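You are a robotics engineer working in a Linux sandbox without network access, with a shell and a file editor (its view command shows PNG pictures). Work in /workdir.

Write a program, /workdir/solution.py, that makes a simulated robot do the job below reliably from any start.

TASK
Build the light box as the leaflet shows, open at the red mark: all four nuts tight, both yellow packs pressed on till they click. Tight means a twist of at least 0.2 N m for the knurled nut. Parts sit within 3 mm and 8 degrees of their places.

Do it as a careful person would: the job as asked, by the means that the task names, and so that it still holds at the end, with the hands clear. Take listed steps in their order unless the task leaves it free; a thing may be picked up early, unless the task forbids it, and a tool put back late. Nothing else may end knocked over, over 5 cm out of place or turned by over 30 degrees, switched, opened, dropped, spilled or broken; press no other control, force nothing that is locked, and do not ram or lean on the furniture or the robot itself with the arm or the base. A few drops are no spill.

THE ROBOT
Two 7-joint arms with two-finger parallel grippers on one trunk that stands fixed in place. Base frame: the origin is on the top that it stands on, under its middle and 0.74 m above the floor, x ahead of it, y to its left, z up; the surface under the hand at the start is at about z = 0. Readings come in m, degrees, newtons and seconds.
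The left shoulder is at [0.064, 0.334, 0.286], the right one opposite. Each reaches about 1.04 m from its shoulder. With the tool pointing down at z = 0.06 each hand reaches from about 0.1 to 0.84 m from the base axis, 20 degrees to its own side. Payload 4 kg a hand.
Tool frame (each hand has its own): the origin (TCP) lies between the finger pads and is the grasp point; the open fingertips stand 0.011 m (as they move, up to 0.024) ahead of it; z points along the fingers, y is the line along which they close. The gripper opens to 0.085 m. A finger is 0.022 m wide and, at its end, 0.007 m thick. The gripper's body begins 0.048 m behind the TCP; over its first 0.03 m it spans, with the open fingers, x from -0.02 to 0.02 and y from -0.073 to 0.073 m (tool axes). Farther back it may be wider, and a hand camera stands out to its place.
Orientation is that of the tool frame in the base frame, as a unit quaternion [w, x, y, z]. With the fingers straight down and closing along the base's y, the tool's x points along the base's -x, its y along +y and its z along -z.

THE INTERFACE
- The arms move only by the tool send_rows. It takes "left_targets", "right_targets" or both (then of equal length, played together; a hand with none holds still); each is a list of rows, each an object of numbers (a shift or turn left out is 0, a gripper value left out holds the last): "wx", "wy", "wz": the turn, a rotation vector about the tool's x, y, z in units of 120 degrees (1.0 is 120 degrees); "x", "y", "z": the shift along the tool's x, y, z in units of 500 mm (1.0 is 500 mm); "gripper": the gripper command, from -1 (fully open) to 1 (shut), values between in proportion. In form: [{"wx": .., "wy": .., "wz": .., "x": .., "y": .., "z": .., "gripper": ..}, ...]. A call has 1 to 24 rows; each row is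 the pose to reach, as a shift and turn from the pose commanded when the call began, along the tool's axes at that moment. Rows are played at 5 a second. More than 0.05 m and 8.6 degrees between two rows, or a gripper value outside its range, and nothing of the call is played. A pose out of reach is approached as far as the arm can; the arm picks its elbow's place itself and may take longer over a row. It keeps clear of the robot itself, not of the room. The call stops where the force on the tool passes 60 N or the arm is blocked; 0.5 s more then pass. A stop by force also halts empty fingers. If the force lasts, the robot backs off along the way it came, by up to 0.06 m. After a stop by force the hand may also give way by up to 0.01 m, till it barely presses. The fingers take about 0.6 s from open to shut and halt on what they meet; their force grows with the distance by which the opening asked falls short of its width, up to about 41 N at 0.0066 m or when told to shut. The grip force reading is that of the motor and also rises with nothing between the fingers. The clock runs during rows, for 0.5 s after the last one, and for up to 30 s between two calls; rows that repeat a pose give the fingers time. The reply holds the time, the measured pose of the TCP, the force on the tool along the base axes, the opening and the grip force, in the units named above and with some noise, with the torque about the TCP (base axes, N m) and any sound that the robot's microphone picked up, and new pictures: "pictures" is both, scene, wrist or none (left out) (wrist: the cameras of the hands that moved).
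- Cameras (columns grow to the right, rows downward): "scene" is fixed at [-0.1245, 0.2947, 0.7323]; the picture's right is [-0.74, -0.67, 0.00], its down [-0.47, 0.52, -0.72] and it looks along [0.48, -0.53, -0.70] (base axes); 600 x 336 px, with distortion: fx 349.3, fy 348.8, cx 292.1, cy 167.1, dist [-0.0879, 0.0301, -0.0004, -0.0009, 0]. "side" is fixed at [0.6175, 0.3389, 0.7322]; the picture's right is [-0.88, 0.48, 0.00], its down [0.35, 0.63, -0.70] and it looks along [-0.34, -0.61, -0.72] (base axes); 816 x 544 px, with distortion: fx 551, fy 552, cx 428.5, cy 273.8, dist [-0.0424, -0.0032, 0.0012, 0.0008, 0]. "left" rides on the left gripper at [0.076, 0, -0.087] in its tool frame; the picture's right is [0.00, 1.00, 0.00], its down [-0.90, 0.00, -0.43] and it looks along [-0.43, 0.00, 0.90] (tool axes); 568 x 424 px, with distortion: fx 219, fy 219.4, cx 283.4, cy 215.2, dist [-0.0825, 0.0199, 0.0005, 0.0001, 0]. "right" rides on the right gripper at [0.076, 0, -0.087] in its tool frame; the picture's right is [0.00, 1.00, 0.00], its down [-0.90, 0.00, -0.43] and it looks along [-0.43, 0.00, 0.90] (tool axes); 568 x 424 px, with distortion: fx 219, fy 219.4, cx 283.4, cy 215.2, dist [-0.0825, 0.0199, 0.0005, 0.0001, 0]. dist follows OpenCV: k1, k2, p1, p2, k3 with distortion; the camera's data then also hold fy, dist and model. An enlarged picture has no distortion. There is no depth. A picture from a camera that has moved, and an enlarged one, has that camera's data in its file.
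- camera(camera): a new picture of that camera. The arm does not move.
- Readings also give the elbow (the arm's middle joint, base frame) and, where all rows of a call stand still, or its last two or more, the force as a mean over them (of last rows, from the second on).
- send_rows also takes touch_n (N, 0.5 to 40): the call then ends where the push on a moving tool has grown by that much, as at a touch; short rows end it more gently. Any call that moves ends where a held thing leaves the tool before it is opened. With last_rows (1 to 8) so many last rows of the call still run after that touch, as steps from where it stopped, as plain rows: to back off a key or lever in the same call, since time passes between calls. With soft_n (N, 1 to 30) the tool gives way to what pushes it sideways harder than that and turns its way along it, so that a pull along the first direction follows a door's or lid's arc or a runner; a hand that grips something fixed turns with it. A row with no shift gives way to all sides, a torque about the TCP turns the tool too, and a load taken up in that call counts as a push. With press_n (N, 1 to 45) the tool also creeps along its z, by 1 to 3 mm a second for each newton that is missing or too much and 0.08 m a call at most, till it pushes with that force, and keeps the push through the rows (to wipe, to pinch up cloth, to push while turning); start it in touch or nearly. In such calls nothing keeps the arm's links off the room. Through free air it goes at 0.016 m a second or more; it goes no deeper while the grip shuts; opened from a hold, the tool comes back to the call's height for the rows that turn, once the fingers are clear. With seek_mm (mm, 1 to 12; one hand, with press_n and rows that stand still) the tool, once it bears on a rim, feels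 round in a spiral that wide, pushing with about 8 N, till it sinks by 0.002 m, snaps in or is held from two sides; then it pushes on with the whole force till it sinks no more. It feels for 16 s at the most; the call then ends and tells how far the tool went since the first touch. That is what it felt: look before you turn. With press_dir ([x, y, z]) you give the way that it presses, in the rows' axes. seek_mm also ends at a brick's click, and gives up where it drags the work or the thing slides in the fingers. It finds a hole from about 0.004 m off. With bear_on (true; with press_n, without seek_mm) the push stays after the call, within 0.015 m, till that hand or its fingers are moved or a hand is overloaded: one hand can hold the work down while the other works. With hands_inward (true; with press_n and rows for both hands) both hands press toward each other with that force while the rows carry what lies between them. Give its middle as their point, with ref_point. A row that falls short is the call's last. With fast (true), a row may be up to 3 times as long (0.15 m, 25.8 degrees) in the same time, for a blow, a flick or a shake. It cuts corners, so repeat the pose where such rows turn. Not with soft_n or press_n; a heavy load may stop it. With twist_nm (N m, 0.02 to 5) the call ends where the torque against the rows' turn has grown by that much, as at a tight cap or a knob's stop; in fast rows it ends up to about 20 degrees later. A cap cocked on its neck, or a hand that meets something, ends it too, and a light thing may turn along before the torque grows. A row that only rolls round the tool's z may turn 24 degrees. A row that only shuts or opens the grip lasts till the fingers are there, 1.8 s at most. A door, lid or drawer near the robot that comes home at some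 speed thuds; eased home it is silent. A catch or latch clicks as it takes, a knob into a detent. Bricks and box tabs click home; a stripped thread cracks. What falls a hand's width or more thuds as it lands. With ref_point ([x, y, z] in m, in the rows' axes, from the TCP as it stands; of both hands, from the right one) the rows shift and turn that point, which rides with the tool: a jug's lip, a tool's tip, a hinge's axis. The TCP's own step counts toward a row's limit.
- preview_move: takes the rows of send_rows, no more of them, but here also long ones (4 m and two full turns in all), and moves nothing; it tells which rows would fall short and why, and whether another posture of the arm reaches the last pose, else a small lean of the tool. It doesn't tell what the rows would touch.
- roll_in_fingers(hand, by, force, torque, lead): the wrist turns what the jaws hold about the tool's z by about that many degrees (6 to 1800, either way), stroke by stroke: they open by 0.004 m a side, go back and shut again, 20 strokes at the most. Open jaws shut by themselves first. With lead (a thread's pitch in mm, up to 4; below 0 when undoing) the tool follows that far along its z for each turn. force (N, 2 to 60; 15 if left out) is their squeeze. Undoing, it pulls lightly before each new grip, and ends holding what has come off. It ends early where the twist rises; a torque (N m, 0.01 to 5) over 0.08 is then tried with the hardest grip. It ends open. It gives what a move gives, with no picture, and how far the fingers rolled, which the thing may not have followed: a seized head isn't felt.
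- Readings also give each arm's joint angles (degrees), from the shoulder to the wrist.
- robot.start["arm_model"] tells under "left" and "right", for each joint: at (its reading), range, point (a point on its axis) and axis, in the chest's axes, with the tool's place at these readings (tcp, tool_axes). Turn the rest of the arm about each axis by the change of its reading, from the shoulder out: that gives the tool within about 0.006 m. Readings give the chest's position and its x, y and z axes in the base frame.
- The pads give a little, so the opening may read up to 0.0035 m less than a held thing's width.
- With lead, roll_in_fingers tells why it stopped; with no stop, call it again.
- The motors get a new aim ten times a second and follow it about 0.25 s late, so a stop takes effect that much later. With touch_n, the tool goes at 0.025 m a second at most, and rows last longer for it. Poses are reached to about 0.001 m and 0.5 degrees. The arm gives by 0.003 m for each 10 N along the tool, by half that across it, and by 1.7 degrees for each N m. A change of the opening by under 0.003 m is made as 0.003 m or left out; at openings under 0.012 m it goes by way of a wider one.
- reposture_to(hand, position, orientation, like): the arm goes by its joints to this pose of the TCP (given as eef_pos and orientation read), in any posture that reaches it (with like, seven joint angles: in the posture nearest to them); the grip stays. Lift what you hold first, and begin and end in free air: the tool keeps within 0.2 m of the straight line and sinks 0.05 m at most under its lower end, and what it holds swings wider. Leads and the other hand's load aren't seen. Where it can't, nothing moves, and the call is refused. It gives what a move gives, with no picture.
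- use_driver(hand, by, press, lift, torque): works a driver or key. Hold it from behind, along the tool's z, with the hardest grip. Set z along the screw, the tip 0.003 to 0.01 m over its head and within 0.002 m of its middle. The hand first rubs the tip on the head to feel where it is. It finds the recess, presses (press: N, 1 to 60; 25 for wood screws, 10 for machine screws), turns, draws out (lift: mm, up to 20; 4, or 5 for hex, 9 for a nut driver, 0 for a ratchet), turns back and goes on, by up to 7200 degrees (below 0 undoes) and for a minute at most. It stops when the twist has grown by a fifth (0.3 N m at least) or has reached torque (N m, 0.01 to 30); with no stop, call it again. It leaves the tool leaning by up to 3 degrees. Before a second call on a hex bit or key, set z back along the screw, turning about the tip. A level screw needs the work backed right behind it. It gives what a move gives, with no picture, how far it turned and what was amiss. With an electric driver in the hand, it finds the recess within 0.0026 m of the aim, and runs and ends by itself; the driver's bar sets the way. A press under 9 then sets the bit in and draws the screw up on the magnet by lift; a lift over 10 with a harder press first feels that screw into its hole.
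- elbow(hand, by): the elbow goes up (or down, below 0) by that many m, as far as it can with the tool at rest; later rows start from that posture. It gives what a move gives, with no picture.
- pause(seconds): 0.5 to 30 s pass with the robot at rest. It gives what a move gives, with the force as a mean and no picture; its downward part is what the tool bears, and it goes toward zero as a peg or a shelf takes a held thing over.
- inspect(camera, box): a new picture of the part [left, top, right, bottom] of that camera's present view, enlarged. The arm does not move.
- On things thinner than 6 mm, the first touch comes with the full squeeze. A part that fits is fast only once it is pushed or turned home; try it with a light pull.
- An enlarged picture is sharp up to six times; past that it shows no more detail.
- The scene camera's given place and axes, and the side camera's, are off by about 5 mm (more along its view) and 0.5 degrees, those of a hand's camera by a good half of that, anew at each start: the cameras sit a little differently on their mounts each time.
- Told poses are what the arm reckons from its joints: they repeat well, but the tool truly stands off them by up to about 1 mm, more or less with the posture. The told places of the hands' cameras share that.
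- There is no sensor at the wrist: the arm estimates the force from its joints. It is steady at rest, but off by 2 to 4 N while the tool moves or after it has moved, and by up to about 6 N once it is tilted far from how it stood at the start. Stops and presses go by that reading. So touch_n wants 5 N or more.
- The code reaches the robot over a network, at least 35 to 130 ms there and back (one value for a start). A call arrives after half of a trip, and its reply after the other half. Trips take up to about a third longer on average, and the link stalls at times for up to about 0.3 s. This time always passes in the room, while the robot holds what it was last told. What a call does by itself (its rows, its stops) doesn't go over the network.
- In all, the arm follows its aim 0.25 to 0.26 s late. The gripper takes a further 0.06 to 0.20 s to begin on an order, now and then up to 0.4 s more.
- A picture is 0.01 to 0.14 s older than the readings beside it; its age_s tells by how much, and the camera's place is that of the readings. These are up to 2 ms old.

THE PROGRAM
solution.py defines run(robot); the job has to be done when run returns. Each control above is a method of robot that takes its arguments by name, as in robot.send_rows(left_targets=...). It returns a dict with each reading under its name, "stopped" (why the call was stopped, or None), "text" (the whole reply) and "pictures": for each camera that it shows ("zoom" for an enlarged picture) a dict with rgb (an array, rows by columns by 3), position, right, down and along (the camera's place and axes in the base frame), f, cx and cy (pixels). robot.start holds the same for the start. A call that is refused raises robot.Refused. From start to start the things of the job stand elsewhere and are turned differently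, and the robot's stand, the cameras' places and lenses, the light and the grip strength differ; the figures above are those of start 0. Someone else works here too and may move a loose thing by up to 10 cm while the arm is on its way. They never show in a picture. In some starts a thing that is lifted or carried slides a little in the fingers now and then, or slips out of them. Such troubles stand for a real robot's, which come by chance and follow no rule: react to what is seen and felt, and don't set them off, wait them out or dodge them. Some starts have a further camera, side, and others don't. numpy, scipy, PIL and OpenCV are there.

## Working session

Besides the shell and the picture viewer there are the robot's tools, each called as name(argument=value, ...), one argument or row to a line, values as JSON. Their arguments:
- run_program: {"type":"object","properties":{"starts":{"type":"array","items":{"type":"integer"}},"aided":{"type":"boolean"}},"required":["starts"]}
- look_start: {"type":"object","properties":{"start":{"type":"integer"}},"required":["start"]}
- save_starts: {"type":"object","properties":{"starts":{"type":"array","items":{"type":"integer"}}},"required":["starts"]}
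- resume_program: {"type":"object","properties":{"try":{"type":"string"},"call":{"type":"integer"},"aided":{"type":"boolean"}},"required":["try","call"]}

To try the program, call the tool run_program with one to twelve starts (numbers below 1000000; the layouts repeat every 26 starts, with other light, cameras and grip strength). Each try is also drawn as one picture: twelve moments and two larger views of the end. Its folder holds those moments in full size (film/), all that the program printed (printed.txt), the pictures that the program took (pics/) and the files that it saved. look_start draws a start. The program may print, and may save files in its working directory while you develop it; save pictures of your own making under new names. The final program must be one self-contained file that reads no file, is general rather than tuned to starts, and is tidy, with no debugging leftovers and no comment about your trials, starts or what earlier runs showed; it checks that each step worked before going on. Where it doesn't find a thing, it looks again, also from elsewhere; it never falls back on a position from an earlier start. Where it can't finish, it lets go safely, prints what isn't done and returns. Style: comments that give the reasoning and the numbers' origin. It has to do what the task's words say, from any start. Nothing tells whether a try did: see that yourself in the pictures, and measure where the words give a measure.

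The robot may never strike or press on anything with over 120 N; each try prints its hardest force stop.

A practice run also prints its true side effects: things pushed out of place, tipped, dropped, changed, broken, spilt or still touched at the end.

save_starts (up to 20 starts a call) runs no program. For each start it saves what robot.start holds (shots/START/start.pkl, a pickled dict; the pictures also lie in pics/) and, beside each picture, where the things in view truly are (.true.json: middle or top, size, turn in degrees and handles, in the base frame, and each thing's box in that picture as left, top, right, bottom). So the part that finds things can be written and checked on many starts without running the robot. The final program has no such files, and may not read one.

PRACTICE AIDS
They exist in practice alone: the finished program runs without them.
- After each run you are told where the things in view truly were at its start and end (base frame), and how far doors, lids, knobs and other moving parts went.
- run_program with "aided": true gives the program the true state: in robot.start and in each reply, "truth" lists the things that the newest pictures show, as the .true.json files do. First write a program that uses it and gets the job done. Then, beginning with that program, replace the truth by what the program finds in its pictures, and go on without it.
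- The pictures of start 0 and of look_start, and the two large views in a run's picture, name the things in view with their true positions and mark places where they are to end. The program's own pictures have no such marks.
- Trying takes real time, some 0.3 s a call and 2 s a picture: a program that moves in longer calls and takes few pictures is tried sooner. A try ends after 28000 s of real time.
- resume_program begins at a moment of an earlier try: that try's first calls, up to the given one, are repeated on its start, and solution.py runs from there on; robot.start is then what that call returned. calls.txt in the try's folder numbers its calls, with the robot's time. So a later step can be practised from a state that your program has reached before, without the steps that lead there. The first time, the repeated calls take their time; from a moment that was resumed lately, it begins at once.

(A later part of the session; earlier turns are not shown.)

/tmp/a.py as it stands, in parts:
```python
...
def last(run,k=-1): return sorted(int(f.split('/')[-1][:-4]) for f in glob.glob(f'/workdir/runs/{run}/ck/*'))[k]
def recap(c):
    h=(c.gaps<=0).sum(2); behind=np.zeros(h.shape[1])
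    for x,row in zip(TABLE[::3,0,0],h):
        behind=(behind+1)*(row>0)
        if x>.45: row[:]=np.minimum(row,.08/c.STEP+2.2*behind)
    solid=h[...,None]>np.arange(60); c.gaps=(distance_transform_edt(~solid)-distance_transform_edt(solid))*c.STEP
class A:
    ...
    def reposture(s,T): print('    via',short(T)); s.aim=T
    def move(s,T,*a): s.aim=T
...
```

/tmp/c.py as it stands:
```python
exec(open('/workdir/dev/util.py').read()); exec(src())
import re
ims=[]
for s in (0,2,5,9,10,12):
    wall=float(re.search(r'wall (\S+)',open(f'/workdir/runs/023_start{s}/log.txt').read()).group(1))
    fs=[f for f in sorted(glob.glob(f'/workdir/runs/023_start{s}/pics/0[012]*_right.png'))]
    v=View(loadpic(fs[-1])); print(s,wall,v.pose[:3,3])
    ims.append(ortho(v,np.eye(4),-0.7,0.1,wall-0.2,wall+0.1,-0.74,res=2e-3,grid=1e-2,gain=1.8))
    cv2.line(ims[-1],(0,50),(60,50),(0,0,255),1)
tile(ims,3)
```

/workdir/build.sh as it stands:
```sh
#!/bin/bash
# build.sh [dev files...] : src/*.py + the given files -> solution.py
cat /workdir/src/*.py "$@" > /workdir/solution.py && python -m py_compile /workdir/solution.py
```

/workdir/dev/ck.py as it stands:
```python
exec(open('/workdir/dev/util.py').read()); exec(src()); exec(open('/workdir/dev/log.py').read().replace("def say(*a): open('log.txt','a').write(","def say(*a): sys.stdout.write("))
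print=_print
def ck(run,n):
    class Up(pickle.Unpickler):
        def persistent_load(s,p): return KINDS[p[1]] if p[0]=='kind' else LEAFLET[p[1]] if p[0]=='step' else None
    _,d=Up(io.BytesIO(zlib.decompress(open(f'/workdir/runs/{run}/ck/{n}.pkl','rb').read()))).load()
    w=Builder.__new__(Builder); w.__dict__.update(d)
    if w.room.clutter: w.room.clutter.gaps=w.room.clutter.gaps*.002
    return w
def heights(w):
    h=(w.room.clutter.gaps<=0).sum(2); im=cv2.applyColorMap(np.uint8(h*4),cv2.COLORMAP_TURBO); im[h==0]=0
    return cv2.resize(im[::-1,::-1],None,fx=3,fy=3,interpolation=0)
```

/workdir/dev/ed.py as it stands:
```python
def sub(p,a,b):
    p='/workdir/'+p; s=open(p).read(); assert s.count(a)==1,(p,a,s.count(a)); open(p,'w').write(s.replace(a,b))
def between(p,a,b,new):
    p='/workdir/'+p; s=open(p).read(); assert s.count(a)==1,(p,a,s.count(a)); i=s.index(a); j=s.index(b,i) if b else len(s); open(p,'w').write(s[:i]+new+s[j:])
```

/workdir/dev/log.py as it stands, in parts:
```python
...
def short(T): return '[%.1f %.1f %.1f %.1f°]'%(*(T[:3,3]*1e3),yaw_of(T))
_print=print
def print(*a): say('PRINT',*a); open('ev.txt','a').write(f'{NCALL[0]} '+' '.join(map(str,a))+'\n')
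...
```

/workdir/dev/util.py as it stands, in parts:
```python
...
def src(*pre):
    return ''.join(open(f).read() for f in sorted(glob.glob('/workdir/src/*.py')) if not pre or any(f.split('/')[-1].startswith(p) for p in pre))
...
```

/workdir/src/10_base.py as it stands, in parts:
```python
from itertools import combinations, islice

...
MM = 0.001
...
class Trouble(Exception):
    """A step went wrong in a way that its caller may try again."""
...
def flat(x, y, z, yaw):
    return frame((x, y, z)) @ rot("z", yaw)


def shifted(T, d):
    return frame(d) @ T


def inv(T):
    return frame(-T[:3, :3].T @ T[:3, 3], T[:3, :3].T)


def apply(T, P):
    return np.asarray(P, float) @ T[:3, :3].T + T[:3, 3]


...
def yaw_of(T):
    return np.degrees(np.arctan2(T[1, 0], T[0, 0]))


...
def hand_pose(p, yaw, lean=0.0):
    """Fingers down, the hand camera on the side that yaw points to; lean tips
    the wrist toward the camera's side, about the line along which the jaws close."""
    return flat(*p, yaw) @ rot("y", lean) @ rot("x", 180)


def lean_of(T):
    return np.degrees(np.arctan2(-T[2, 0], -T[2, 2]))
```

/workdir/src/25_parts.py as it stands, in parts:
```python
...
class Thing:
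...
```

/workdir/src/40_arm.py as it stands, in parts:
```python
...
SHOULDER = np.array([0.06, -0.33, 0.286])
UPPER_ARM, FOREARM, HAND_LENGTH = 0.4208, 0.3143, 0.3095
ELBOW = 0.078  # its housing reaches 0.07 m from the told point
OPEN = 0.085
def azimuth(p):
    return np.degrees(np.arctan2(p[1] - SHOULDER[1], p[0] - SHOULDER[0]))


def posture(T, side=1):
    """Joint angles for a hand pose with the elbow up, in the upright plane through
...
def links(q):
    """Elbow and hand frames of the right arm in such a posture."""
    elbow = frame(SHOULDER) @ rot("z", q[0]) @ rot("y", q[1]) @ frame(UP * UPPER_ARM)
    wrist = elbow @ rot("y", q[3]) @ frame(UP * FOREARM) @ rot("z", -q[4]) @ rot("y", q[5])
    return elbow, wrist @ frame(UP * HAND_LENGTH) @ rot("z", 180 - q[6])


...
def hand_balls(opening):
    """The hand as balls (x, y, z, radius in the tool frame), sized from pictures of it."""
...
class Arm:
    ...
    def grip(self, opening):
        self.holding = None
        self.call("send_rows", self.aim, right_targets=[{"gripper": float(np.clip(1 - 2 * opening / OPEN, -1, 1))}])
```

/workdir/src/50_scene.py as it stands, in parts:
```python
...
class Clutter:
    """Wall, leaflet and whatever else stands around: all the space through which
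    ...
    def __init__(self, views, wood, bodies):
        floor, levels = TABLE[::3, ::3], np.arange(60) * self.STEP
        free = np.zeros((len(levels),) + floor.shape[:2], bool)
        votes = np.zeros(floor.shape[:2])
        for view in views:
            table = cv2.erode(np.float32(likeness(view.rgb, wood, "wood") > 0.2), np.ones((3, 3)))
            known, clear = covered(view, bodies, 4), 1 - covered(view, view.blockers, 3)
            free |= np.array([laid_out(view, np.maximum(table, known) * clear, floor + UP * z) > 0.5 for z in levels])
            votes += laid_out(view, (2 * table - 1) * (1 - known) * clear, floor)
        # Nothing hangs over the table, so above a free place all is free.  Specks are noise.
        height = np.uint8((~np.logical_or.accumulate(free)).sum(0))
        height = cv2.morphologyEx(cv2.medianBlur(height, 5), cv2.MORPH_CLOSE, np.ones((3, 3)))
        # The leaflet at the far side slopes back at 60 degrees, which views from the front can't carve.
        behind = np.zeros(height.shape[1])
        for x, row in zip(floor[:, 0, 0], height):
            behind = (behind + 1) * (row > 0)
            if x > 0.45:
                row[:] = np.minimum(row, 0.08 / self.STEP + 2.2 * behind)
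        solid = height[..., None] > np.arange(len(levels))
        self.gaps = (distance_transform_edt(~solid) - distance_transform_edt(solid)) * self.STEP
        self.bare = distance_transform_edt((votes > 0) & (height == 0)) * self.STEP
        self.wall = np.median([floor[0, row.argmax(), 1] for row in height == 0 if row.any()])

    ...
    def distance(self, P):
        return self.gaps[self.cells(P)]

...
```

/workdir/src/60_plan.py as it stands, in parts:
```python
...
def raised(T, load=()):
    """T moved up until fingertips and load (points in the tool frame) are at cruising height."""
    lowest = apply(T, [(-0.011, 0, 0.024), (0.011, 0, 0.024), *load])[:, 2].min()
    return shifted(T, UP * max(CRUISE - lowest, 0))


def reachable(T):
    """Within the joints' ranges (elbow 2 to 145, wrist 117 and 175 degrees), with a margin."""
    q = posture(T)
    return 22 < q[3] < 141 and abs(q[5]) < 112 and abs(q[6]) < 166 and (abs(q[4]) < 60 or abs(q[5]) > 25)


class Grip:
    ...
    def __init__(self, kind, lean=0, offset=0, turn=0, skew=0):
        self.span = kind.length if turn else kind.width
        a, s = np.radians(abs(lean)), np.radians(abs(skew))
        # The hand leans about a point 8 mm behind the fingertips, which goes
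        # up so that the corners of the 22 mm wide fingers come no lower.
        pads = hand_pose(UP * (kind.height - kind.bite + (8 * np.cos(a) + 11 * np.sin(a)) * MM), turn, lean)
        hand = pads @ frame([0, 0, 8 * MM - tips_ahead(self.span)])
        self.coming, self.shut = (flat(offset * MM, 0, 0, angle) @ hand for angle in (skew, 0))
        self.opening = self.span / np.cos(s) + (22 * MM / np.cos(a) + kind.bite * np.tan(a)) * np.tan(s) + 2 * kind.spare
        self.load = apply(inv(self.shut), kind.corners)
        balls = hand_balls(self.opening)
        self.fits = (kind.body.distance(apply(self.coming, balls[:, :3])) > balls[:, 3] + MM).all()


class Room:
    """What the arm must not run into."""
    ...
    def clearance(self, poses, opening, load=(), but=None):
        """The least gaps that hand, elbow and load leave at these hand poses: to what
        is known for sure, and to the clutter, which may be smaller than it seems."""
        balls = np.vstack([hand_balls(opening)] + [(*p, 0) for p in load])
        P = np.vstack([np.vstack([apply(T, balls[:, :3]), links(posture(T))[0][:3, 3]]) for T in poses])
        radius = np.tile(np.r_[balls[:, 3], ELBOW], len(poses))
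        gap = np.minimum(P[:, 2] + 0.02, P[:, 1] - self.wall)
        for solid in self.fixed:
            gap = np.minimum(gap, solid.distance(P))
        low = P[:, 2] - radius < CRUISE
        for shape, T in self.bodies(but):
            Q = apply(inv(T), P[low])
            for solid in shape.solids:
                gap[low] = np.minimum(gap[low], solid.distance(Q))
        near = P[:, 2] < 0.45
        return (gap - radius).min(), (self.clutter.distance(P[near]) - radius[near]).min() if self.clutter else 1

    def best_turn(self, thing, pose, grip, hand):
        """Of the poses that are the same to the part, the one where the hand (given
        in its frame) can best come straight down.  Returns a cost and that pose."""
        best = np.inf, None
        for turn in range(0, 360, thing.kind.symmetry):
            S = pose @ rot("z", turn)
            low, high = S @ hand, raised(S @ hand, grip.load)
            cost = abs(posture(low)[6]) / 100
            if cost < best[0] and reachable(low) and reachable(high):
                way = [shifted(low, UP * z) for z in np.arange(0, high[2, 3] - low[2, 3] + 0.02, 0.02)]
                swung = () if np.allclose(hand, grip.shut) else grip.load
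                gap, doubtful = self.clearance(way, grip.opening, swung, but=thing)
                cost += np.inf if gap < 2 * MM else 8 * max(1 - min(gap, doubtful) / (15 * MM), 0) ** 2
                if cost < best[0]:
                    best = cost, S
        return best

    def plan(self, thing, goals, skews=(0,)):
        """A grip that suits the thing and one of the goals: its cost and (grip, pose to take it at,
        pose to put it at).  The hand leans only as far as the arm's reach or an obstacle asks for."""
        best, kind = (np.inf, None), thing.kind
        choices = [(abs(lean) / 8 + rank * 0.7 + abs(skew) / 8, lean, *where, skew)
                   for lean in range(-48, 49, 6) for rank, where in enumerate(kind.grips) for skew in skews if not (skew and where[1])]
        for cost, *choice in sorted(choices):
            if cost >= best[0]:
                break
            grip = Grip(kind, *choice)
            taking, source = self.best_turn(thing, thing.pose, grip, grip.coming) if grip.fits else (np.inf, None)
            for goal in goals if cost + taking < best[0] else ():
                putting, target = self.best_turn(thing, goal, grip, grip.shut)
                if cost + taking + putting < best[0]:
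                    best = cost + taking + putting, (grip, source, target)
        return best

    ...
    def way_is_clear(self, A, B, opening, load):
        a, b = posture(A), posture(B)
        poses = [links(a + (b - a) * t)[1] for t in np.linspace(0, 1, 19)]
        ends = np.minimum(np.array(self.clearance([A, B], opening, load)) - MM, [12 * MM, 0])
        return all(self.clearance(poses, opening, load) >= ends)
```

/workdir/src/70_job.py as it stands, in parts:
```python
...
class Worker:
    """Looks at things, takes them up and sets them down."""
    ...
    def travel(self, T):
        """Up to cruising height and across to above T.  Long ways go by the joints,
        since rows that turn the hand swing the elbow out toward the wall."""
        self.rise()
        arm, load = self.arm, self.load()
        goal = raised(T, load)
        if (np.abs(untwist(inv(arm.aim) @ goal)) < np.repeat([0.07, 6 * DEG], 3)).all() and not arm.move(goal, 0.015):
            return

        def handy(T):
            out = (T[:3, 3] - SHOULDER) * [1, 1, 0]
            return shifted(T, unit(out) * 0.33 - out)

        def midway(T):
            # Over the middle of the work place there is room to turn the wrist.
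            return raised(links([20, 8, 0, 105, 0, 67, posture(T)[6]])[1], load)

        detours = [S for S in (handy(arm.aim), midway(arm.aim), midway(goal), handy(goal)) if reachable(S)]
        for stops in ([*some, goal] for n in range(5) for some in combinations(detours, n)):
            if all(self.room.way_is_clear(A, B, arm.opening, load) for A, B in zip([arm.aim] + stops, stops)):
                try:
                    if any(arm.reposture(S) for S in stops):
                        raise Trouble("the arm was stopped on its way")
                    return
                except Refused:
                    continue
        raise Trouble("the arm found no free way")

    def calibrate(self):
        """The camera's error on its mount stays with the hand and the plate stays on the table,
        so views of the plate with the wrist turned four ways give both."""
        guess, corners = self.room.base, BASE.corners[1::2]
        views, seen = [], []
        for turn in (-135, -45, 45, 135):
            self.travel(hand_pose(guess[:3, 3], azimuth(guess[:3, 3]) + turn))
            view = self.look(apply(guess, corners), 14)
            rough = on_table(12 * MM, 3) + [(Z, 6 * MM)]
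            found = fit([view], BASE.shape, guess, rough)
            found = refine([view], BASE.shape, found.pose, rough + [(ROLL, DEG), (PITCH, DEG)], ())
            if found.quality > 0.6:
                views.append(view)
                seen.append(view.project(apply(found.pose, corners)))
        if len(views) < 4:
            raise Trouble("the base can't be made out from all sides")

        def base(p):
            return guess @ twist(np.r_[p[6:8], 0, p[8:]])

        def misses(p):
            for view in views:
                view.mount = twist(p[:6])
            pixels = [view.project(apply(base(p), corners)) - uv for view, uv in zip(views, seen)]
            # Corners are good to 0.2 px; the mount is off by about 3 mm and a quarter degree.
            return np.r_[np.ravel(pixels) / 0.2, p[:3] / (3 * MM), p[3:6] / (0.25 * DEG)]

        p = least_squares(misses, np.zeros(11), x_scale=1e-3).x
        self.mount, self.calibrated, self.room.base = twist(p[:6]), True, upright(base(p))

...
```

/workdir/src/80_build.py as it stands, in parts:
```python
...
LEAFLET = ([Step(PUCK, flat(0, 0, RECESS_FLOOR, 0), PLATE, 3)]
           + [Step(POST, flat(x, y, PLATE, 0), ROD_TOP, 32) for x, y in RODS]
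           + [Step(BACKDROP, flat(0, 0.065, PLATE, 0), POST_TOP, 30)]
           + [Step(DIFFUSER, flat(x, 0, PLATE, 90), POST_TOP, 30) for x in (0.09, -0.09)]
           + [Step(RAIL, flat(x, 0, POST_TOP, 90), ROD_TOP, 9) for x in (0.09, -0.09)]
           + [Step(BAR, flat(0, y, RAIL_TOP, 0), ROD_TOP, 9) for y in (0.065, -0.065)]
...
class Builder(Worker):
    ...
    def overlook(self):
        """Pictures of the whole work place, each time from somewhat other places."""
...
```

View /workdir/view/s1.png

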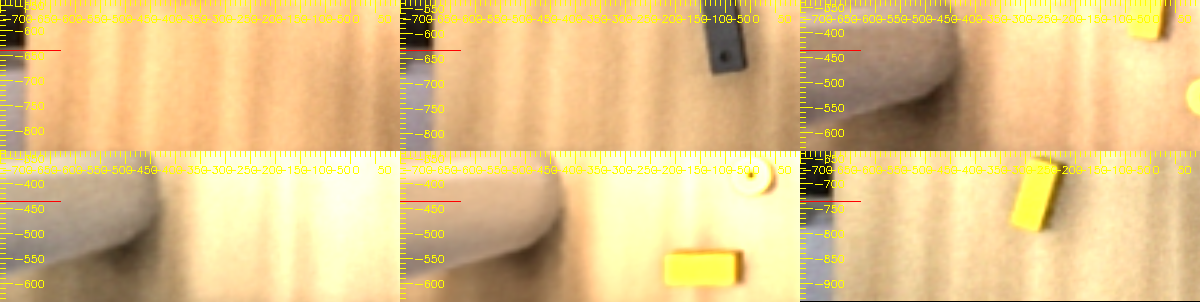

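```bash
cd /workdir && sed -i 's/-0.7,0.1,wall-0.2,wall+0.1,-0.74,res=2e-3,grid=1e-2,gain=1.8/-1.5,-0.6,wall-0.2,wall+0.1,-0.74,res=2e-3,grid=2e-2,gain=1.8/; s/(60,50)/(450,50)/' /tmp/c.py && python /tmp/c.py >/dev/null
```

```text
(no output)
```

View /workdir/view/s1.png

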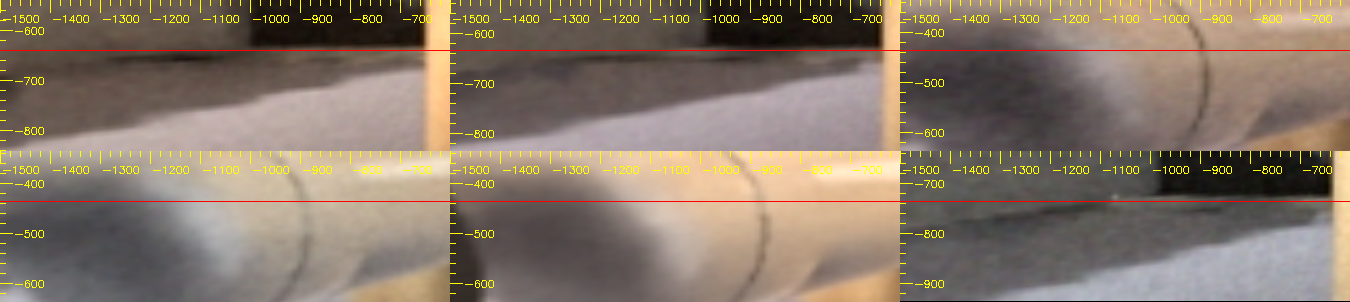

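```bash
cd /workdir && cat > dev/x13.py <<'EOF'
def main(w):
    arm=w.arm
    arm.reposture(hand_pose([0.3, 0.55, 0.36], 40), "left")
    views=w.overlook(); first=w.room.wall
    wall=Clutter(views,w.wood,[]).wall
    arm.grip(0)
    out=[]
    for x,z in((0.42,0.25),(0.42,0.45)):
        T=hand_pose([x,wall+0.07,z],90,45)
        arm.reposture(T)
        s=arm.move(shifted(T,(0,-0.13,0)),0.004,touch_n=6)
        tip=apply(arm.pose,[(0.011,0,0.024),(-0.011,0,0.024)])[:,1].min()
        out.append((round((tip-wall)*1e3,1),bool(s)))
        arm.move(T,0.01)
    _print('wall',round(first,3),round(wall,3),out)
EOF
./build.sh dev/log.py dev/x13.py
```

```text
(no output)
```

run_program(
  starts=[0,2,5,12,7,16],
  aided=true,
)

```text
start 0: the program ran to its end; ended at 51 s after 25 calls; force stops 0; side effects: none; picture: runs/024_start0/film.png
truly, at the start (base frame, m): light box base middle [0.426, -0.219, 0.078], turned -93.0 degrees; grooved post middle [0.486, -0.456, 0.065], turned -92.0 degrees; grooved post middle [0.484, -0.526, 0.065], turned -92.0 degrees; grooved post middle [0.422, -0.454, 0.065], turned -92.0 degrees; grooved post middle [0.42, -0.524, 0.065], turned -92.0 degrees; diffuser panel middle [0.4, 0.035, 0.059], turned -78.0 degrees; diffuser panel middle [0.439, 0.043, 0.059], turned -78.0 degrees; backdrop panel middle [0.478, 0.052, 0.059], turned -78.0 degrees; sample puck middle [0.318, -0.583, 0.012], turned -4.0 degrees; top rail middle [0.232, 0.046, 0.016], turned -82.0 degrees; light bar middle [0.152, -0.117, 0.008], turned 86.0 degrees; top rail middle [0.287, 0.054, 0.016], turned -82.0 degrees; light bar middle [0.298, -0.238, 0.02], turned -91.0 degrees; knurled nut middle [0.207, -0.362, 0.008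], turned 105.0 degrees; knurled nut middle [0.248, -0.434, 0.008], turned 54.0 degrees; knurled nut middle [0.269, -0.382, 0.008], turned 88.0 degrees
truly, at the end (base frame, m): light box base middle [0.426, -0.219, 0.078], turned -93.0 degrees; grooved post middle [0.486, -0.456, 0.065], turned -92.0 degrees; grooved post middle [0.484, -0.526, 0.065], turned -92.0 degrees; grooved post middle [0.422, -0.454, 0.065], turned -92.0 degrees; grooved post middle [0.42, -0.524, 0.065], turned -92.0 degrees; diffuser panel middle [0.4, 0.035, 0.059], turned -78.0 degrees; diffuser panel middle [0.439, 0.043, 0.059], turned -78.0 degrees; backdrop panel middle [0.478, 0.052, 0.059], turned -78.0 degrees; sample puck middle [0.318, -0.583, 0.012], turned -4.0 degrees; top rail middle [0.232, 0.046, 0.016], turned -82.0 degrees; light bar middle [0.152, -0.117, 0.008], turned 86.0 degrees; top rail middle [0.287, 0.054, 0.016], turned -82.0 degrees; light bar middle [0.298, -0.238, 0.02], turned -91.0 degrees; knurled nut middle [0.207, -0.362, 0.008], turned 105.0 degrees; knurled nut middle [0.248, -0.434, 0.008], turned 54.0 degrees; knurled nut middle [0.269, -0.382, 0.008], turned 88.0 degrees
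wall -0.628 -0.64 [(np.float64(-10.5), True), (np.float64(-10.5), True)]
left 18 calls 23 t 50.7 events 0

start 2: the program ran to its end; ended at 52 s after 25 calls; force stops 0; side effects: none; picture: runs/024_start2/film.png
truly, at the start (base frame, m): light box base middle [0.424, -0.24, 0.078], turned 84.0 degrees; grooved post middle [0.492, -0.413, 0.065], turned -103.0 degrees; grooved post middle [0.477, -0.481, 0.065], turned -103.0 degrees; grooved post middle [0.43, -0.399, 0.065], turned -103.0 degrees; grooved post middle [0.415, -0.467, 0.065], turned -103.0 degrees; diffuser panel middle [0.388, 0.0, 0.059], turned -87.0 degrees; diffuser panel middle [0.428, 0.002, 0.059], turned -87.0 degrees; backdrop panel middle [0.468, 0.004, 0.059], turned -87.0 degrees; sample puck middle [0.346, -0.577, 0.012], turned -131.0 degrees; top rail middle [0.258, 0.006, 0.016], turned -97.0 degrees; light bar middle [0.171, -0.139, 0.008], turned 81.0 degrees; top rail middle [0.314, 0.0, 0.016], turned -97.0 degrees; light bar middle [0.154, -0.452, 0.008], turned -81.0 degrees; knurled nut middle [0.288, -0.359, 0.008], turned -35.0 degrees; knurled nut middle [0.222, -0.394, 0.008], turned 129.0 degrees; knurled nut middle [0.274, -0.414, 0.008], turned 87.0 degrees
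truly, at the end (base frame, m): light box base middle [0.424, -0.24, 0.078], turned 84.0 degrees; grooved post middle [0.492, -0.413, 0.065], turned -103.0 degrees; grooved post middle [0.477, -0.481, 0.065], turned -103.0 degrees; grooved post middle [0.43, -0.399, 0.065], turned -103.0 degrees; grooved post middle [0.415, -0.467, 0.065], turned -103.0 degrees; diffuser panel middle [0.388, 0.0, 0.059], turned -87.0 degrees; diffuser panel middle [0.428, 0.002, 0.059], turned -87.0 degrees; backdrop panel middle [0.468, 0.004, 0.059], turned -87.0 degrees; sample puck middle [0.346, -0.577, 0.012], turned -131.0 degrees; top rail middle [0.258, 0.006, 0.016], turned -97.0 degrees; light bar middle [0.171, -0.139, 0.008], turned 81.0 degrees; top rail middle [0.314, 0.0, 0.016], turned -97.0 degrees; light bar middle [0.154, -0.452, 0.008], turned -81.0 degrees; knurled nut middle [0.288, -0.359, 0.008], turned -35.0 degrees; knurled nut middle [0.222, -0.394, 0.008], turned 129.0 degrees; knurled nut middle [0.274, -0.414, 0.008], turned 87.0 degrees
wall -0.628 -0.634 [(np.float64(-15.9), True), (np.float64(-16.2), True)]
left 18 calls 23 t 51.6 events 0

start 5: the program ran to its end; ended at 46 s after 25 calls; force stops 0; side effects: none; picture: runs/024_start5/film.png
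truly, at the start (base frame, m): light box base middle [0.427, -0.018, 0.078], turned -88.0 degrees; grooved post middle [0.476, -0.183, 0.065], turned -90.0 degrees; grooved post middle [0.477, -0.253, 0.065], turned -90.0 degrees; grooved post middle [0.412, -0.184, 0.065], turned -90.0 degrees; grooved post middle [0.413, -0.254, 0.065], turned -90.0 degrees; diffuser panel middle [0.413, 0.227, 0.059], turned -98.0 degrees; diffuser panel middle [0.453, 0.222, 0.059], turned -98.0 degrees; backdrop panel middle [0.492, 0.217, 0.059], turned -98.0 degrees; sample puck middle [0.404, -0.333, 0.012], turned -99.0 degrees; top rail middle [0.21, 0.194, 0.016], turned -79.0 degrees; light bar middle [0.218, -0.017, 0.02], turned -92.0 degrees; top rail middle [0.265, 0.205, 0.016], turned -79.0 degrees; light bar middle [0.272, -0.019, 0.02], turned -92.0 degrees; knurled nut middle [0.104, -0.197, 0.008], turned 103.0 degrees; knurled nut middle [0.292, -0.371, 0.008], turned 7.0 degrees; knurled nut middle [0.295, -0.207, 0.008], turned -95.0 degrees
truly, at the end (base frame, m): light box base middle [0.427, -0.018, 0.078], turned -88.0 degrees; grooved post middle [0.476, -0.183, 0.065], turned -90.0 degrees; grooved post middle [0.477, -0.253, 0.065], turned -90.0 degrees; grooved post middle [0.412, -0.184, 0.065], turned -90.0 degrees; grooved post middle [0.413, -0.254, 0.065], turned -90.0 degrees; diffuser panel middle [0.413, 0.227, 0.059], turned -98.0 degrees; diffuser panel middle [0.453, 0.222, 0.059], turned -98.0 degrees; backdrop panel middle [0.492, 0.217, 0.059], turned -98.0 degrees; sample puck middle [0.404, -0.333, 0.012], turned -99.0 degrees; top rail middle [0.21, 0.194, 0.016], turned -79.0 degrees; light bar middle [0.218, -0.017, 0.02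], turned -92.0 degrees; top rail middle [0.265, 0.205, 0.016], turned -79.0 degrees; light bar middle [0.272, -0.019, 0.02], turned -92.0 degrees; knurled nut middle [0.104, -0.197, 0.008], turned 103.0 degrees; knurled nut middle [0.292, -0.371, 0.008], turned 7.0 degrees; knurled nut middle [0.295, -0.207, 0.008], turned -95.0 degrees
wall -0.436 -0.442 [(np.float64(-8.5), True), (np.float64(-8.8), True)]
left 18 calls 23 t 46.0 events 0

start 12: the program ran to its end; ended at 53 s after 25 calls; force stops 0; side effects: none; picture: runs/024_start12/film.png
truly, at the start (base frame, m): light box base middle [0.408, -0.311, 0.078], turned -90.0 degrees; grooved post middle [0.471, -0.523, 0.065], turned -89.0 degrees; grooved post middle [0.472, -0.593, 0.065], turned -89.0 degrees; grooved post middle [0.407, -0.524, 0.065], turned -89.0 degrees; grooved post middle [0.408, -0.594, 0.065], turned -89.0 degrees; diffuser panel middle [0.405, -0.086, 0.059], turned -79.0 degrees; diffuser panel middle [0.444, -0.079, 0.059], turned -79.0 degrees; backdrop panel middle [0.484, -0.071, 0.059], turned -79.0 degrees; sample puck middle [0.3, -0.683, 0.012], turned -41.0 degrees; top rail middle [0.213, -0.117, 0.016], turned -59.0 degrees; light bar middle [0.232, -0.311, 0.02], turned -89.0 degrees; top rail middle [0.261, -0.087, 0.016], turned -59.0 degrees; light bar middle [0.225, -0.463, 0.008], turned 1.0 degrees; knurled nut middle [0.237, -0.519, 0.008], turned -43.0 degrees; knurled nut middle [0.112, -0.52, 0.008], turned -49.0 degrees; knurled nut middle [0.306, -0.507, 0.008], turned -79.0 degrees
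truly, at the end (base frame, m): light box base middle [0.408, -0.311, 0.078], turned -90.0 degrees; grooved post middle [0.471, -0.523, 0.065], turned -89.0 degrees; grooved post middle [0.472, -0.593, 0.065], turned -89.0 degrees; grooved post middle [0.407, -0.524, 0.065], turned -89.0 degrees; grooved post middle [0.408, -0.594, 0.065], turned -89.0 degrees; diffuser panel middle [0.405, -0.086, 0.059], turned -79.0 degrees; diffuser panel middle [0.444, -0.079, 0.059], turned -79.0 degrees; backdrop panel middle [0.484, -0.071, 0.059], turned -79.0 degrees; sample puck middle [0.3, -0.683, 0.012], turned -41.0 degrees; top rail middle [0.213, -0.117, 0.016], turned -59.0 degrees; light bar middle [0.232, -0.311, 0.02], turned -89.0 degrees; top rail middle [0.261, -0.087, 0.016], turned -59.0 degrees; light bar middle [0.225, -0.463, 0.008], turned 1.0 degrees; knurled nut middle [0.237, -0.519, 0.008], turned -43.0 degrees; knurled nut middle [0.112, -0.52, 0.008], turned -49.0 degrees; knurled nut middle [0.306, -0.507, 0.008], turned -79.0 degrees
wall -0.688 -0.736 [(np.float64(-14.4), True), (np.float64(-14.5), True)]
left 18 calls 23 t 52.8 events 0

start 7: the program ran to its end; ended at 53 s after 25 calls; force stops 0; side effects: none; picture: runs/024_start7/film.png
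truly, at the start (base frame, m): light box base middle [0.422, -0.125, 0.078], turned -82.0 degrees; grooved post middle [0.488, -0.314, 0.065], turned -98.0 degrees; grooved post middle [0.479, -0.383, 0.065], turned -98.0 degrees; grooved post middle [0.425, -0.305, 0.065], turned -98.0 degrees; grooved post middle [0.415, -0.375, 0.065], turned -98.0 degrees; diffuser panel middle [0.388, 0.134, 0.059], turned -85.0 degrees; diffuser panel middle [0.428, 0.138, 0.059], turned -85.0 degrees; backdrop panel middle [0.468, 0.141, 0.059], turned -85.0 degrees; sample puck middle [0.458, -0.495, 0.012], turned 122.0 degrees; top rail middle [0.23, 0.076, 0.016], turned -95.0 degrees; light bar middle [0.162, -0.037, 0.008], turned -92.0 degrees; top rail middle [0.286, 0.071, 0.016], turned -95.0 degrees; light bar middle [0.294, -0.128, 0.02], turned -90.0 degrees; knurled nut middle [0.206, -0.298, 0.008], turned -73.0 degrees; knurled nut middle [0.216, -0.354, 0.008], turned -138.0 degrees; knurled nut middle [0.174, -0.178, 0.008], turned -139.0 degrees
truly, at the end (base frame, m): light box base middle [0.422, -0.125, 0.078], turned -82.0 degrees; grooved post middle [0.488, -0.314, 0.065], turned -98.0 degrees; grooved post middle [0.479, -0.383, 0.065], turned -98.0 degrees; grooved post middle [0.425, -0.305, 0.065], turned -98.0 degrees; grooved post middle [0.415, -0.375, 0.065], turned -98.0 degrees; diffuser panel middle [0.388, 0.134, 0.059], turned -85.0 degrees; diffuser panel middle [0.428, 0.138, 0.059], turned -85.0 degrees; backdrop panel middle [0.468, 0.141, 0.059], turned -85.0 degrees; sample puck middle [0.458, -0.495, 0.012], turned 122.0 degrees; top rail middle [0.23, 0.076, 0.016], turned -95.0 degrees; light bar middle [0.162, -0.037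, 0.008], turned -92.0 degrees; top rail middle [0.286, 0.071, 0.016], turned -95.0 degrees; light bar middle [0.294, -0.128, 0.02], turned -90.0 degrees; knurled nut middle [0.206, -0.298, 0.008], turned -73.0 degrees; knurled nut middle [0.216, -0.354, 0.008], turned -138.0 degrees; knurled nut middle [0.174, -0.178, 0.008], turned -139.0 degrees
wall -0.532 -0.538 [(np.float64(-12.0), True), (np.float64(-12.2), True)]
left 18 calls 23 t 52.8 events 0

start 16: the program ran to its end; ended at 50 s after 26 calls; force stops 0; side effects: none; picture: runs/024_start16/film.png
truly, at the start (base frame, m): light box base middle [0.403, -0.009, 0.078], turned -92.0 degrees; grooved post middle [0.485, -0.25, 0.065], turned -93.0 degrees; grooved post middle [0.481, -0.319, 0.065], turned -93.0 degrees; grooved post middle [0.422, -0.246, 0.065], turned -93.0 degrees; grooved post middle [0.417, -0.316, 0.065], turned -93.0 degrees; diffuser panel middle [0.398, 0.258, 0.059], turned -96.0 degrees; diffuser panel middle [0.437, 0.254, 0.059], turned -96.0 degrees; backdrop panel middle [0.477, 0.25, 0.059], turned -96.0 degrees; sample puck middle [0.555, -0.352, 0.012], turned 65.0 degrees; top rail middle [0.271, 0.199, 0.016], turned -95.0 degrees; light bar middle [0.195, 0.008, 0.02], turned -101.0 degrees; top rail middle [0.327, 0.194, 0.016], turned -95.0 degrees; light bar middle [0.248, -0.002, 0.02], turned -101.0 degrees; knurled nut middle [0.228, -0.269, 0.008], turned -160.0 degrees; knurled nut middle [0.05, -0.177, 0.008], turned 64.0 degrees; knurled nut middle [0.301, -0.197, 0.008], turned -113.0 degrees
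truly, at the end (base frame, m): light box base middle [0.403, -0.009, 0.078], turned -92.0 degrees; grooved post middle [0.485, -0.25, 0.065], turned -93.0 degrees; grooved post middle [0.481, -0.319, 0.065], turned -93.0 degrees; grooved post middle [0.422, -0.246, 0.065], turned -93.0 degrees; grooved post middle [0.417, -0.316, 0.065], turned -93.0 degrees; diffuser panel middle [0.398, 0.258, 0.059], turned -96.0 degrees; diffuser panel middle [0.437, 0.254, 0.059], turned -96.0 degrees; backdrop panel middle [0.477, 0.25, 0.059], turned -96.0 degrees; sample puck middle [0.555, -0.352, 0.012], turned 65.0 degrees; top rail middle [0.271, 0.199, 0.016], turned -95.0 degrees; light bar middle [0.195, 0.008, 0.02], turned -101.0 degrees; top rail middle [0.327, 0.194, 0.016], turned -95.0 degrees; light bar middle [0.248, -0.002, 0.02], turned -101.0 degrees; knurled nut middle [0.228, -0.269, 0.008], turned -160.0 degrees; knurled nut middle [0.05, -0.177, 0.008], turned 64.0 degrees; knurled nut middle [0.301, -0.197, 0.008], turned -113.0 degrees
wall -0.43 -0.436 [(np.float64(-14.2), True), (np.float64(-14.2), True)]
left 18 calls 24 t 49.8 events 0
```

```bash
cd /workdir && python - <<'EOF'
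exec(open('dev/ed.py').read())
sub('src/50_scene.py',"        self.wall = np.median([floor[0, row.argmax(), 1] for row in height == 0 if row.any()])","        # By touch, the wall stands at least 8 mm behind where the table seems to end.\n        self.wall = np.median([floor[0, row.argmax(), 1] for row in height == 0 if row.any()]) - 8 * MM")
sub('src/40_arm.py',"ELBOW = 0.078  # its housing reaches 0.07 m from the told point","ELBOW = 0.088  # the housings round it reach 0.084 m from the told point")
EOF
cat > dev/t_cover.py <<'EOF'
exec(open('/workdir/dev/util.py').read()); exec(src())
rng=np.random.default_rng(int(sys.argv[2]) if len(sys.argv)>2 else 0)
kind=globals()[sys.argv[1]]; N=int(sys.argv[3]) if len(sys.argv)>3 else 60
bad=0;relay=0;t0=time.time()
for i in range(N):
    r=Room(); wall=rng.choice([-.45,-.55,-.65,-.75]); r.wall=wall+.004; r.base=flat(.42,wall+.425,0,-90)
    while True:
        T=flat(rng.uniform(.03,.55),wall+rng.uniform(0,.33),0,rng.uniform(0,180)); P=apply(T,np.vstack([kind.corners*k for k in np.linspace(0,1,9)]))
        if P[:,1].min()>wall+.012 and r.fixed[0].distance(P).min()>.012 and (np.abs(apply(inv(r.base),P)[:,:2])-[.105,.08]).max(1).min()>.02: break
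    t=Thing(kind,T); r.loose=[t]
    place=[s for s in LEAFLET if s.kind is kind][0].place
    c,p=r.plan(t,[r.base@place])
    if p is None:
        relay+=1
        c,p=r.plan(t,[flat(.33,wall+.2,0,a) for a in (0,45,90,135)],SKEWS if 'SKEWS' in globals() and not kind.round else (0,15,-15,30,-30,45,-45) if not kind.round else (0,))
        if p is None: bad+=1; print('  wall %.2f'%wall,'x %.0f y-wall %.0f y %.0f yaw %.0f'%(T[0,3]*1e3,(T[1,3]-wall)*1e3,T[1,3]*1e3,yaw_of(T)),'col %.0f'%(1e3*np.linalg.norm(T[:2,3]-SHOULDER[:2])),flush=True)
print(kind.name,N,'relay',relay,'bad',bad,'%.0fs'%(time.time()-t0))
EOF
(python dev/t_cover.py PACK 0 150 > /tmp/c1.txt &  python dev/t_cover.py NUT 0 150 > /tmp/c2.txt; python dev/t_cover.py BAR 0 60 >>/tmp/c2.txt; wait); cat /tmp/c1.txt /tmp/c2.txt
```

```text
  wall -0.55 x 45 y-wall 41 y -509 yaw 121 col 180
  wall -0.65 x 30 y-wall 246 y -404 yaw 153 col 80
  wall -0.55 x 107 y-wall 93 y -457 yaw 132 col 136
pack 150 relay 10 bad 3 7s
  wall -0.55 x 45 y-wall 41 y -509 yaw 121 col 180
  wall -0.65 x 133 y-wall 30 y -620 yaw 104 col 299
nut 150 relay 2 bad 2 18s
light bar 60 relay 4 bad 0 5s
```

```bash
cd /workdir && python - <<'EOF'
exec(open('dev/ed.py').read())
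sub('src/60_plan.py',"22 < q[3] < 141 and abs(q[5]) < 112 and abs(q[6]) < 166","22 < q[3] < 143 and abs(q[5]) < 113 and abs(q[6]) < 170")
sub('src/60_plan.py',"gap = np.minimum(P[:, 2] + 0.02, P[:, 1] - self.wall)","# Only fingers and load may come close to the table.\n        gap = np.minimum(P[:, 2] + 0.02 * (radius < 5 * MM), P[:, 1] - self.wall)")
sub('src/60_plan.py',"range(-48, 49, 6)","range(-54, 49, 6)")
EOF
(python dev/t_cover.py PACK 0 400 > /tmp/c1.txt &  python dev/t_cover.py NUT 0 300 > /tmp/c2.txt; wait); cat /tmp/c1.txt /tmp/c2.txt
cat > /tmp/b.py <<'EOF'
exec(open('/tmp/a.py').read().split('for run,k in')[0])
w=ck('023_start0',last('023_start0',-2)); r=w.room; recap(r.clutter); r.wall-=.008
t=r.loose[0]; c,p=r.plan(t,[r.base@w.todo[0].place]); print(short(t.pose),c,lean_of(p[0].shut))
G=raised(p[1]@p[0].coming); a,b=posture(w.arm.aim),posture(G); print(a,b)
for k in np.linspace(0,1,11):
    T=links(a+(b-a)*k)[1]; print(short(T),np.array(r.clearance([T],.034))*1e3)
w.arm=A(); w.arm.aim=links(a)[1]; w.travel(G)
EOF
python /tmp/b.py
```

```text
  wall -0.55 x 45 y-wall 41 y -509 yaw 121 col 180
  wall -0.65 x 30 y-wall 246 y -404 yaw 153 col 80
  wall -0.65 x 94 y-wall 41 y -609 yaw 111 col 281
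  wall -0.55 x 69 y-wall 125 y -425 yaw 59 col 95
  wall -0.65 x 98 y-wall 41 y -609 yaw 164 col 281
  wall -0.55 x 47 y-wall 60 y -490 yaw 139 col 161
  wall -0.55 x 107 y-wall 31 y -519 yaw 175 col 195
  wall -0.55 x 80 y-wall 47 y -503 yaw 144 col 174
  wall -0.55 x 74 y-wall 57 y -493 yaw 89 col 164
  wall -0.55 x 76 y-wall 101 y -449 yaw 116 col 120
  wall -0.55 x 142 y-wall 45 y -505 yaw 143 col 193
  wall -0.65 x 72 y-wall 47 y -603 yaw 103 col 274
pack 400 relay 24 bad 12 19s
  wall -0.65 x 133 y-wall 30 y -620 yaw 104 col 299
nut 300 relay 1 bad 1 35s
[58.4 -471.0 0.0 8.3°] 6.464595642906982 36.0
[ 18.89  12.77   0.   112.41  11.03  38.43 150.08] [-138.57    6.      0.    131.9   -19.52   74.31  -22.4 ]
[487.5 -222.6 221.2 176.6°] [192.02  84.59]
[465.0 -336.5 209.0 140.9°] [26.22 89.91]
[415.3 -428.9 199.4 106.0°] [ 89.78 129.37]
[349.0 -494.6 192.4 71.2°] [91.22 90.16]
[276.8 -532.9 188.1 36.2°] [49.95 52.27]
[208.0 -546.7 186.7 1.5°] [ 5.2 16. ]
[149.5 -541.7 188.1 -32.8°] [-17.12 -18.  ]
[105.3 -525.0 192.3 -66.4°] [-16.62 -18.  ]
[75.7 -504.1 199.2 -100.0°] [5.26 0.  ]
[58.4 -485.2 208.8 -134.6°] [41.73 36.  ]
[49.1 -472.4 220.9 -171.7°] [38.59 48.64]
    via [380.1 -249.6 221.2 176.6°]
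    via [49.1 -472.4 220.9 -171.7°]
```

```bash
cd /workdir && python - <<'EOF'
exec(open('dev/ed.py').read())
sub('src/60_plan.py'," for skew in skews if not (skew and where[1])]"," for skew in skews]")
sub('src/60_plan.py',"self.fits = (kind.body","self.fits = self.opening <= OPEN and (kind.body")
between('src/70_job.py',"        def handy(T):","        for stops in","""        def through(*angles):
            return raised(links(angles)[1], load)

        # The wrist has room to turn over the middle of the work place, and the
        # arm swings past a near wall with its upper part upright or leaning back.
        a, b = posture(arm.aim), posture(goal)
        detours = [through(a[0], -15, 0, 135, 0, 60, a[6]), through(20, 8, 0, 105, 0, 67, a[6]),
                   through(20, 8, 0, 105, 0, 67, b[6]), through(b[0], -15, 0, 135, 0, 60, b[6])]
""")
s=open('dev/t_cover.py').read()
s=s.replace("bad=0;","""class A:
    holding=None; opening=.04; n=0
    def reposture(s,T): s.aim=T; s.n+=1
    def move(s,T,*a): s.aim=T
lost=0; hops=[]
bad=0;""")
s=s.replace("print(kind.name,N,","""    if p:
        w=Worker.__new__(Worker); w.room=r; w.arm=A(); w.arm.aim=raised(hand_pose(r.base[:3,3],azimuth(r.base[:3,3])+rng.uniform(-150,150))); g=p[0]; w.arm.opening=g.opening
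        try:
            w.travel(p[1]@g.coming); w.held=t; w.grasp=g.shut; w.arm.holding=w.arm.opening=g.span; r.loose=[]; w.travel(p[2]@g.shut); hops.append(w.arm.n)
        except Trouble: lost+=1; print('  LOST',w.arm.holding,'wall %.2f'%wall,T[:2,3],yaw_of(T),posture(raised(p[1]@g.coming)))
print('lost',lost,np.bincount(hops),kind.name,N,""")
open('dev/t_cover.py','w').write(s)
EOF
(python dev/t_cover.py PACK 0 400 > /tmp/c1.txt &  python dev/t_cover.py NUT 0 200 > /tmp/c2.txt;python dev/t_cover.py BAR 0 200 >> /tmp/c2.txt; wait); cat /tmp/c1.txt /tmp/c2.txt
```

```text
  LOST None wall -0.45 [ 0.03 -0.2 ] 176.08782849122622 [145.77   7.03   0.   130.64  17.88  75.14  20.59]
  wall -0.45 x 130 y-wall 39 y -411 yaw 91 col 107
  wall -0.55 x 69 y-wall 125 y -425 yaw 59 col 95
  wall -0.55 x 71 y-wall 35 y -515 yaw 154 col 185
  wall -0.55 x 86 y-wall 96 y -454 yaw 142 col 127
  wall -0.55 x 39 y-wall 126 y -424 yaw 56 col 96
  wall -0.55 x 80 y-wall 60 y -490 yaw 46 col 162
  LOST None wall -0.45 [ 0.06 -0.18] 175.01568678796724 [139.09   6.3    0.   131.55  21.05  73.73  24.22]
  wall -0.55 x 85 y-wall 133 y -417 yaw 119 col 91
lost 2 [  0   0 378   1   9   2   1] pack 400 relay 19 bad 7 22s
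  wall -0.65 x 133 y-wall 30 y -620 yaw 104 col 299
  LOST None wall -0.55 [ 0.03 -0.44] 178.33404928341997 [-170.34   13.67    0.    135.02  -19.78   76.96  -13.68]
  wall -0.45 x 130 y-wall 39 y -411 yaw 91 col 107
  wall -0.55 x 37 y-wall 37 y -513 yaw 29 col 185
lost 1 [  0   0 193   1   1   0   1] nut 200 relay 3 bad 3 29s
  LOST None wall -0.45 [ 0.03 -0.2 ] 176.08782849122622 [145.76   7.02   0.   130.65  17.88  75.14  20.6 ]
  LOST 0.024 wall -0.65 [ 0.06 -0.41] 15.798219616707618 [-147.29   10.6     0.    131.92  -11.46   78.45  -10.41]
  LOST 0.024 wall -0.65 [ 0.08 -0.52] 13.273382411605066 [-119.83    2.68    0.    127.36  -18.68   67.98  -37.08]
  wall -0.55 x 329 y-wall 47 y -503 yaw 2 col 319
  LOST 0.024 wall -0.55 [ 0.12 -0.28] 122.59108808510676 [-15.85   6.92   0.   130.78  -6.92  77.83  -7.93]
lost 4 [  0   0 183   6   4   2] light bar 200 relay 9 bad 1 21s<string>:520: RuntimeWarning: invalid value encountered in sqrt
```

```bash
cd /workdir && python - <<'EOF'
exec(open('dev/ed.py').read())
between('src/70_job.py',"        def through(*angles):","    def calibrate","""        for stop in self.room.route(arm.aim, goal, arm.opening, load):
            if arm.reposture(stop):
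                raise Trouble("the arm was stopped on its way")

""")
sub('src/70_job.py',"            return\n\n        for stop","            return\n        for stop")
s=open('src/60_plan.py').read()
s+='''
    def route(self, A, B, opening, load):
        """The fewest stops that bring the hand from A to B.  Detours lead over the middle of the work place,
        where the wrist has room to turn, or past the wall with the upper arm upright or leaning back."""
        a, b = posture(A), posture(B)
        if self.way_is_clear(A, B, opening, load):
            return [B]
        stops = [raised(links([heading, upper, 0, fore - upper, 0, 180 - fore, turn])[1], load)
                 for heading in (20, a[0], b[0]) for upper, fore in ((8, 115), (0, 120), (-15, 118)) for turn in (a[6], b[6])]
        stops = [T for T in stops if reachable(T) and min(self.clearance([T], opening, load)) > 12 * MM]
        ways = [[A]]
        for way in ways:
            for T in [T for T in stops if self.way_is_clear(way[-1], T, opening, load)]:
                if self.way_is_clear(T, B, opening, load):
                    return way[1:] + [T, B]
                stops = [S for S in stops if S is not T]
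                ways.append(way + [T])
        raise Trouble("the arm found no free way")
'''
open('src/60_plan.py','w').write(s)
sub('src/60_plan.py',"balls = hand_balls(self.opening)","balls = hand_balls(min(self.opening, OPEN))")
sub('src/10_base.py',"from itertools import combinations, islice","from itertools import islice")
EOF
(python dev/t_cover.py PACK 0 400 > /tmp/c1.txt &  python dev/t_cover.py NUT 0 200 > /tmp/c2.txt;python dev/t_cover.py BAR 0 200 >> /tmp/c2.txt; wait); cat /tmp/c1.txt /tmp/c2.txt; grep -h REFUSED runs/02[123]*/log.txt | cut -c1-250 | sort | uniq -c | head
```

```text
  LOST None wall -0.45 [ 0.03 -0.2 ] 176.08782849122622 [145.77   7.03   0.   130.64  17.88  75.14  20.59]
  wall -0.45 x 130 y-wall 39 y -411 yaw 91 col 107
  wall -0.55 x 69 y-wall 125 y -425 yaw 59 col 95
  wall -0.55 x 71 y-wall 35 y -515 yaw 154 col 185
  wall -0.55 x 86 y-wall 96 y -454 yaw 142 col 127
  wall -0.55 x 39 y-wall 126 y -424 yaw 56 col 96
  LOST None wall -0.45 [ 0.05 -0.17] 78.71856393927114 [135.49   8.35   0.   128.97  19.49  74.84  22.63]
  wall -0.55 x 80 y-wall 60 y -490 yaw 46 col 162
  LOST None wall -0.45 [ 0.06 -0.18] 175.01568678796724 [139.09   6.3    0.   131.55  21.05  73.73  24.22]
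  wall -0.55 x 85 y-wall 133 y -417 yaw 119 col 91
lost 3 [  0   0 378   1   9   1   1] pack 400 relay 19 bad 7 23s
  wall -0.65 x 133 y-wall 30 y -620 yaw 104 col 299
  LOST None wall -0.55 [ 0.03 -0.44] 178.33404928341997 [-170.34   13.67    0.    135.02  -19.78   76.96  -13.68]
  wall -0.45 x 130 y-wall 39 y -411 yaw 91 col 107
  wall -0.55 x 37 y-wall 37 y -513 yaw 29 col 185
lost 1 [  0   0 193   1   1   0   1] nut 200 relay 3 bad 3 29s
  LOST None wall -0.45 [ 0.03 -0.2 ] 176.08782849122622 [145.76   7.02   0.   130.65  17.88  75.14  20.6 ]
  wall -0.55 x 329 y-wall 47 y -503 yaw 2 col 319
  LOST None wall -0.45 [ 0.05 -0.18] 163.34980620770412 [133.18   8.68   0.   128.55  17.76  75.59  20.63]
  LOST 0.024 wall -0.55 [ 0.12 -0.28] 122.59108808510676 [-15.85   6.92   0.   130.78  -6.92  77.83  -7.93]
lost 3 [  0   0 183   6   4   1   2] light bar 200 relay 9 bad 1 22s
```

```bash
cd /workdir && python - <<'EOF'
exec(open('dev/ed.py').read())
sub('src/60_plan.py',"            cost = abs(posture(low)[6]) / 100\n","            # Prefer the wrist near the middle of its range, and the arm not swung round behind its column.\n            q = np.abs(posture(low))\n            cost = q[6] / 100 + max(q[0] - 80, 0) / 10\n")
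EOF
(python dev/t_cover.py PACK 0 400 > /tmp/c1.txt &  python dev/t_cover.py NUT 0 200 > /tmp/c2.txt;python dev/t_cover.py BAR 0 200 >> /tmp/c2.txt; wait); grep -ih lost /tmp/c1.txt /tmp/c2.txt; python /tmp/a.py
```

```text
lost 0 [  0   0 382   3   6   1   1] pack 400 relay 19 bad 7 23s
  LOST None wall -0.55 [ 0.03 -0.44] 178.33404928341997 [-170.34   13.67    0.    135.02  -19.78   76.96  -13.68]
lost 1 [  0   0 194   1   1] nut 200 relay 3 bad 3 28s
  LOST 0.024 wall -0.55 [ 0.12 -0.28] 122.59108808510676 [-15.85   6.92   0.   130.78  -6.92  77.83  -7.93]
lost 1 [  0   0 188   7   2   0   1] light bar 200 relay 9 bad 1 20s
023_start9 [480.8 47.7 219.1 12.9°]
   [117.6 -251.9 0.0 121.9°] cost 7.0 ('lean 36 turn 90/90 open 62', '[479.6 -42.7 144.0 89.4°]') 0.0s
    via [124.0 -247.9 220.9 31.9°]
    via [472.0 -42.6 220.9 179.4°]
   [327.2 -246.4 0.0 120.6°] cost 3.7 ('lean -0 turn 0/0 open 34', '[479.6 -42.7 144.0 89.4°]') 0.1s
    via [327.2 -246.4 219.0 -59.4°]
    via [479.6 -42.7 219.0 89.4°]
023_start10 [274.8 -300.7 350.0 0.0°]
   [216.6 -386.9 0.0 0.7°] cost 29.0 ('lean -54 turn 90/90 open 62', '[361.5 -12.6 144.0 -92.6°]') 0.1s
    via [382.7 -212.5 260.4 12.2°]
    via [216.5 -376.4 218.0 -89.3°]
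    via [351.1 -12.2 218.0 -2.6°]
023_start13 [227.7 -466.2 350.0 0.0°]
   [164.2 -387.3 0.0 94.8°] cost 7.4 ('lean 30 turn 0/15 open 43', '[180.0 80.0 0.0 28.7°]') 0.4s
    via [166.9 -394.7 221.3 -70.2°]
    via [187.0 83.8 221.3 28.7°]
023_start2 [360.7 -233.7 219.0 -6.1°]
   [264.7 -608.9 0.0 110.2°] cost inf None 1.0s
023_start0 [487.5 -222.6 221.2 176.6°]
   [58.4 -471.0 0.0 8.3°] cost 8.3 ('lean 48 turn 0/0 open 34', '[361.9 -216.3 144.0 86.7°]') 0.1s
    via [70.2 -469.3 219.2 8.3°]
    via [362.6 -204.4 219.2 86.7°]
```

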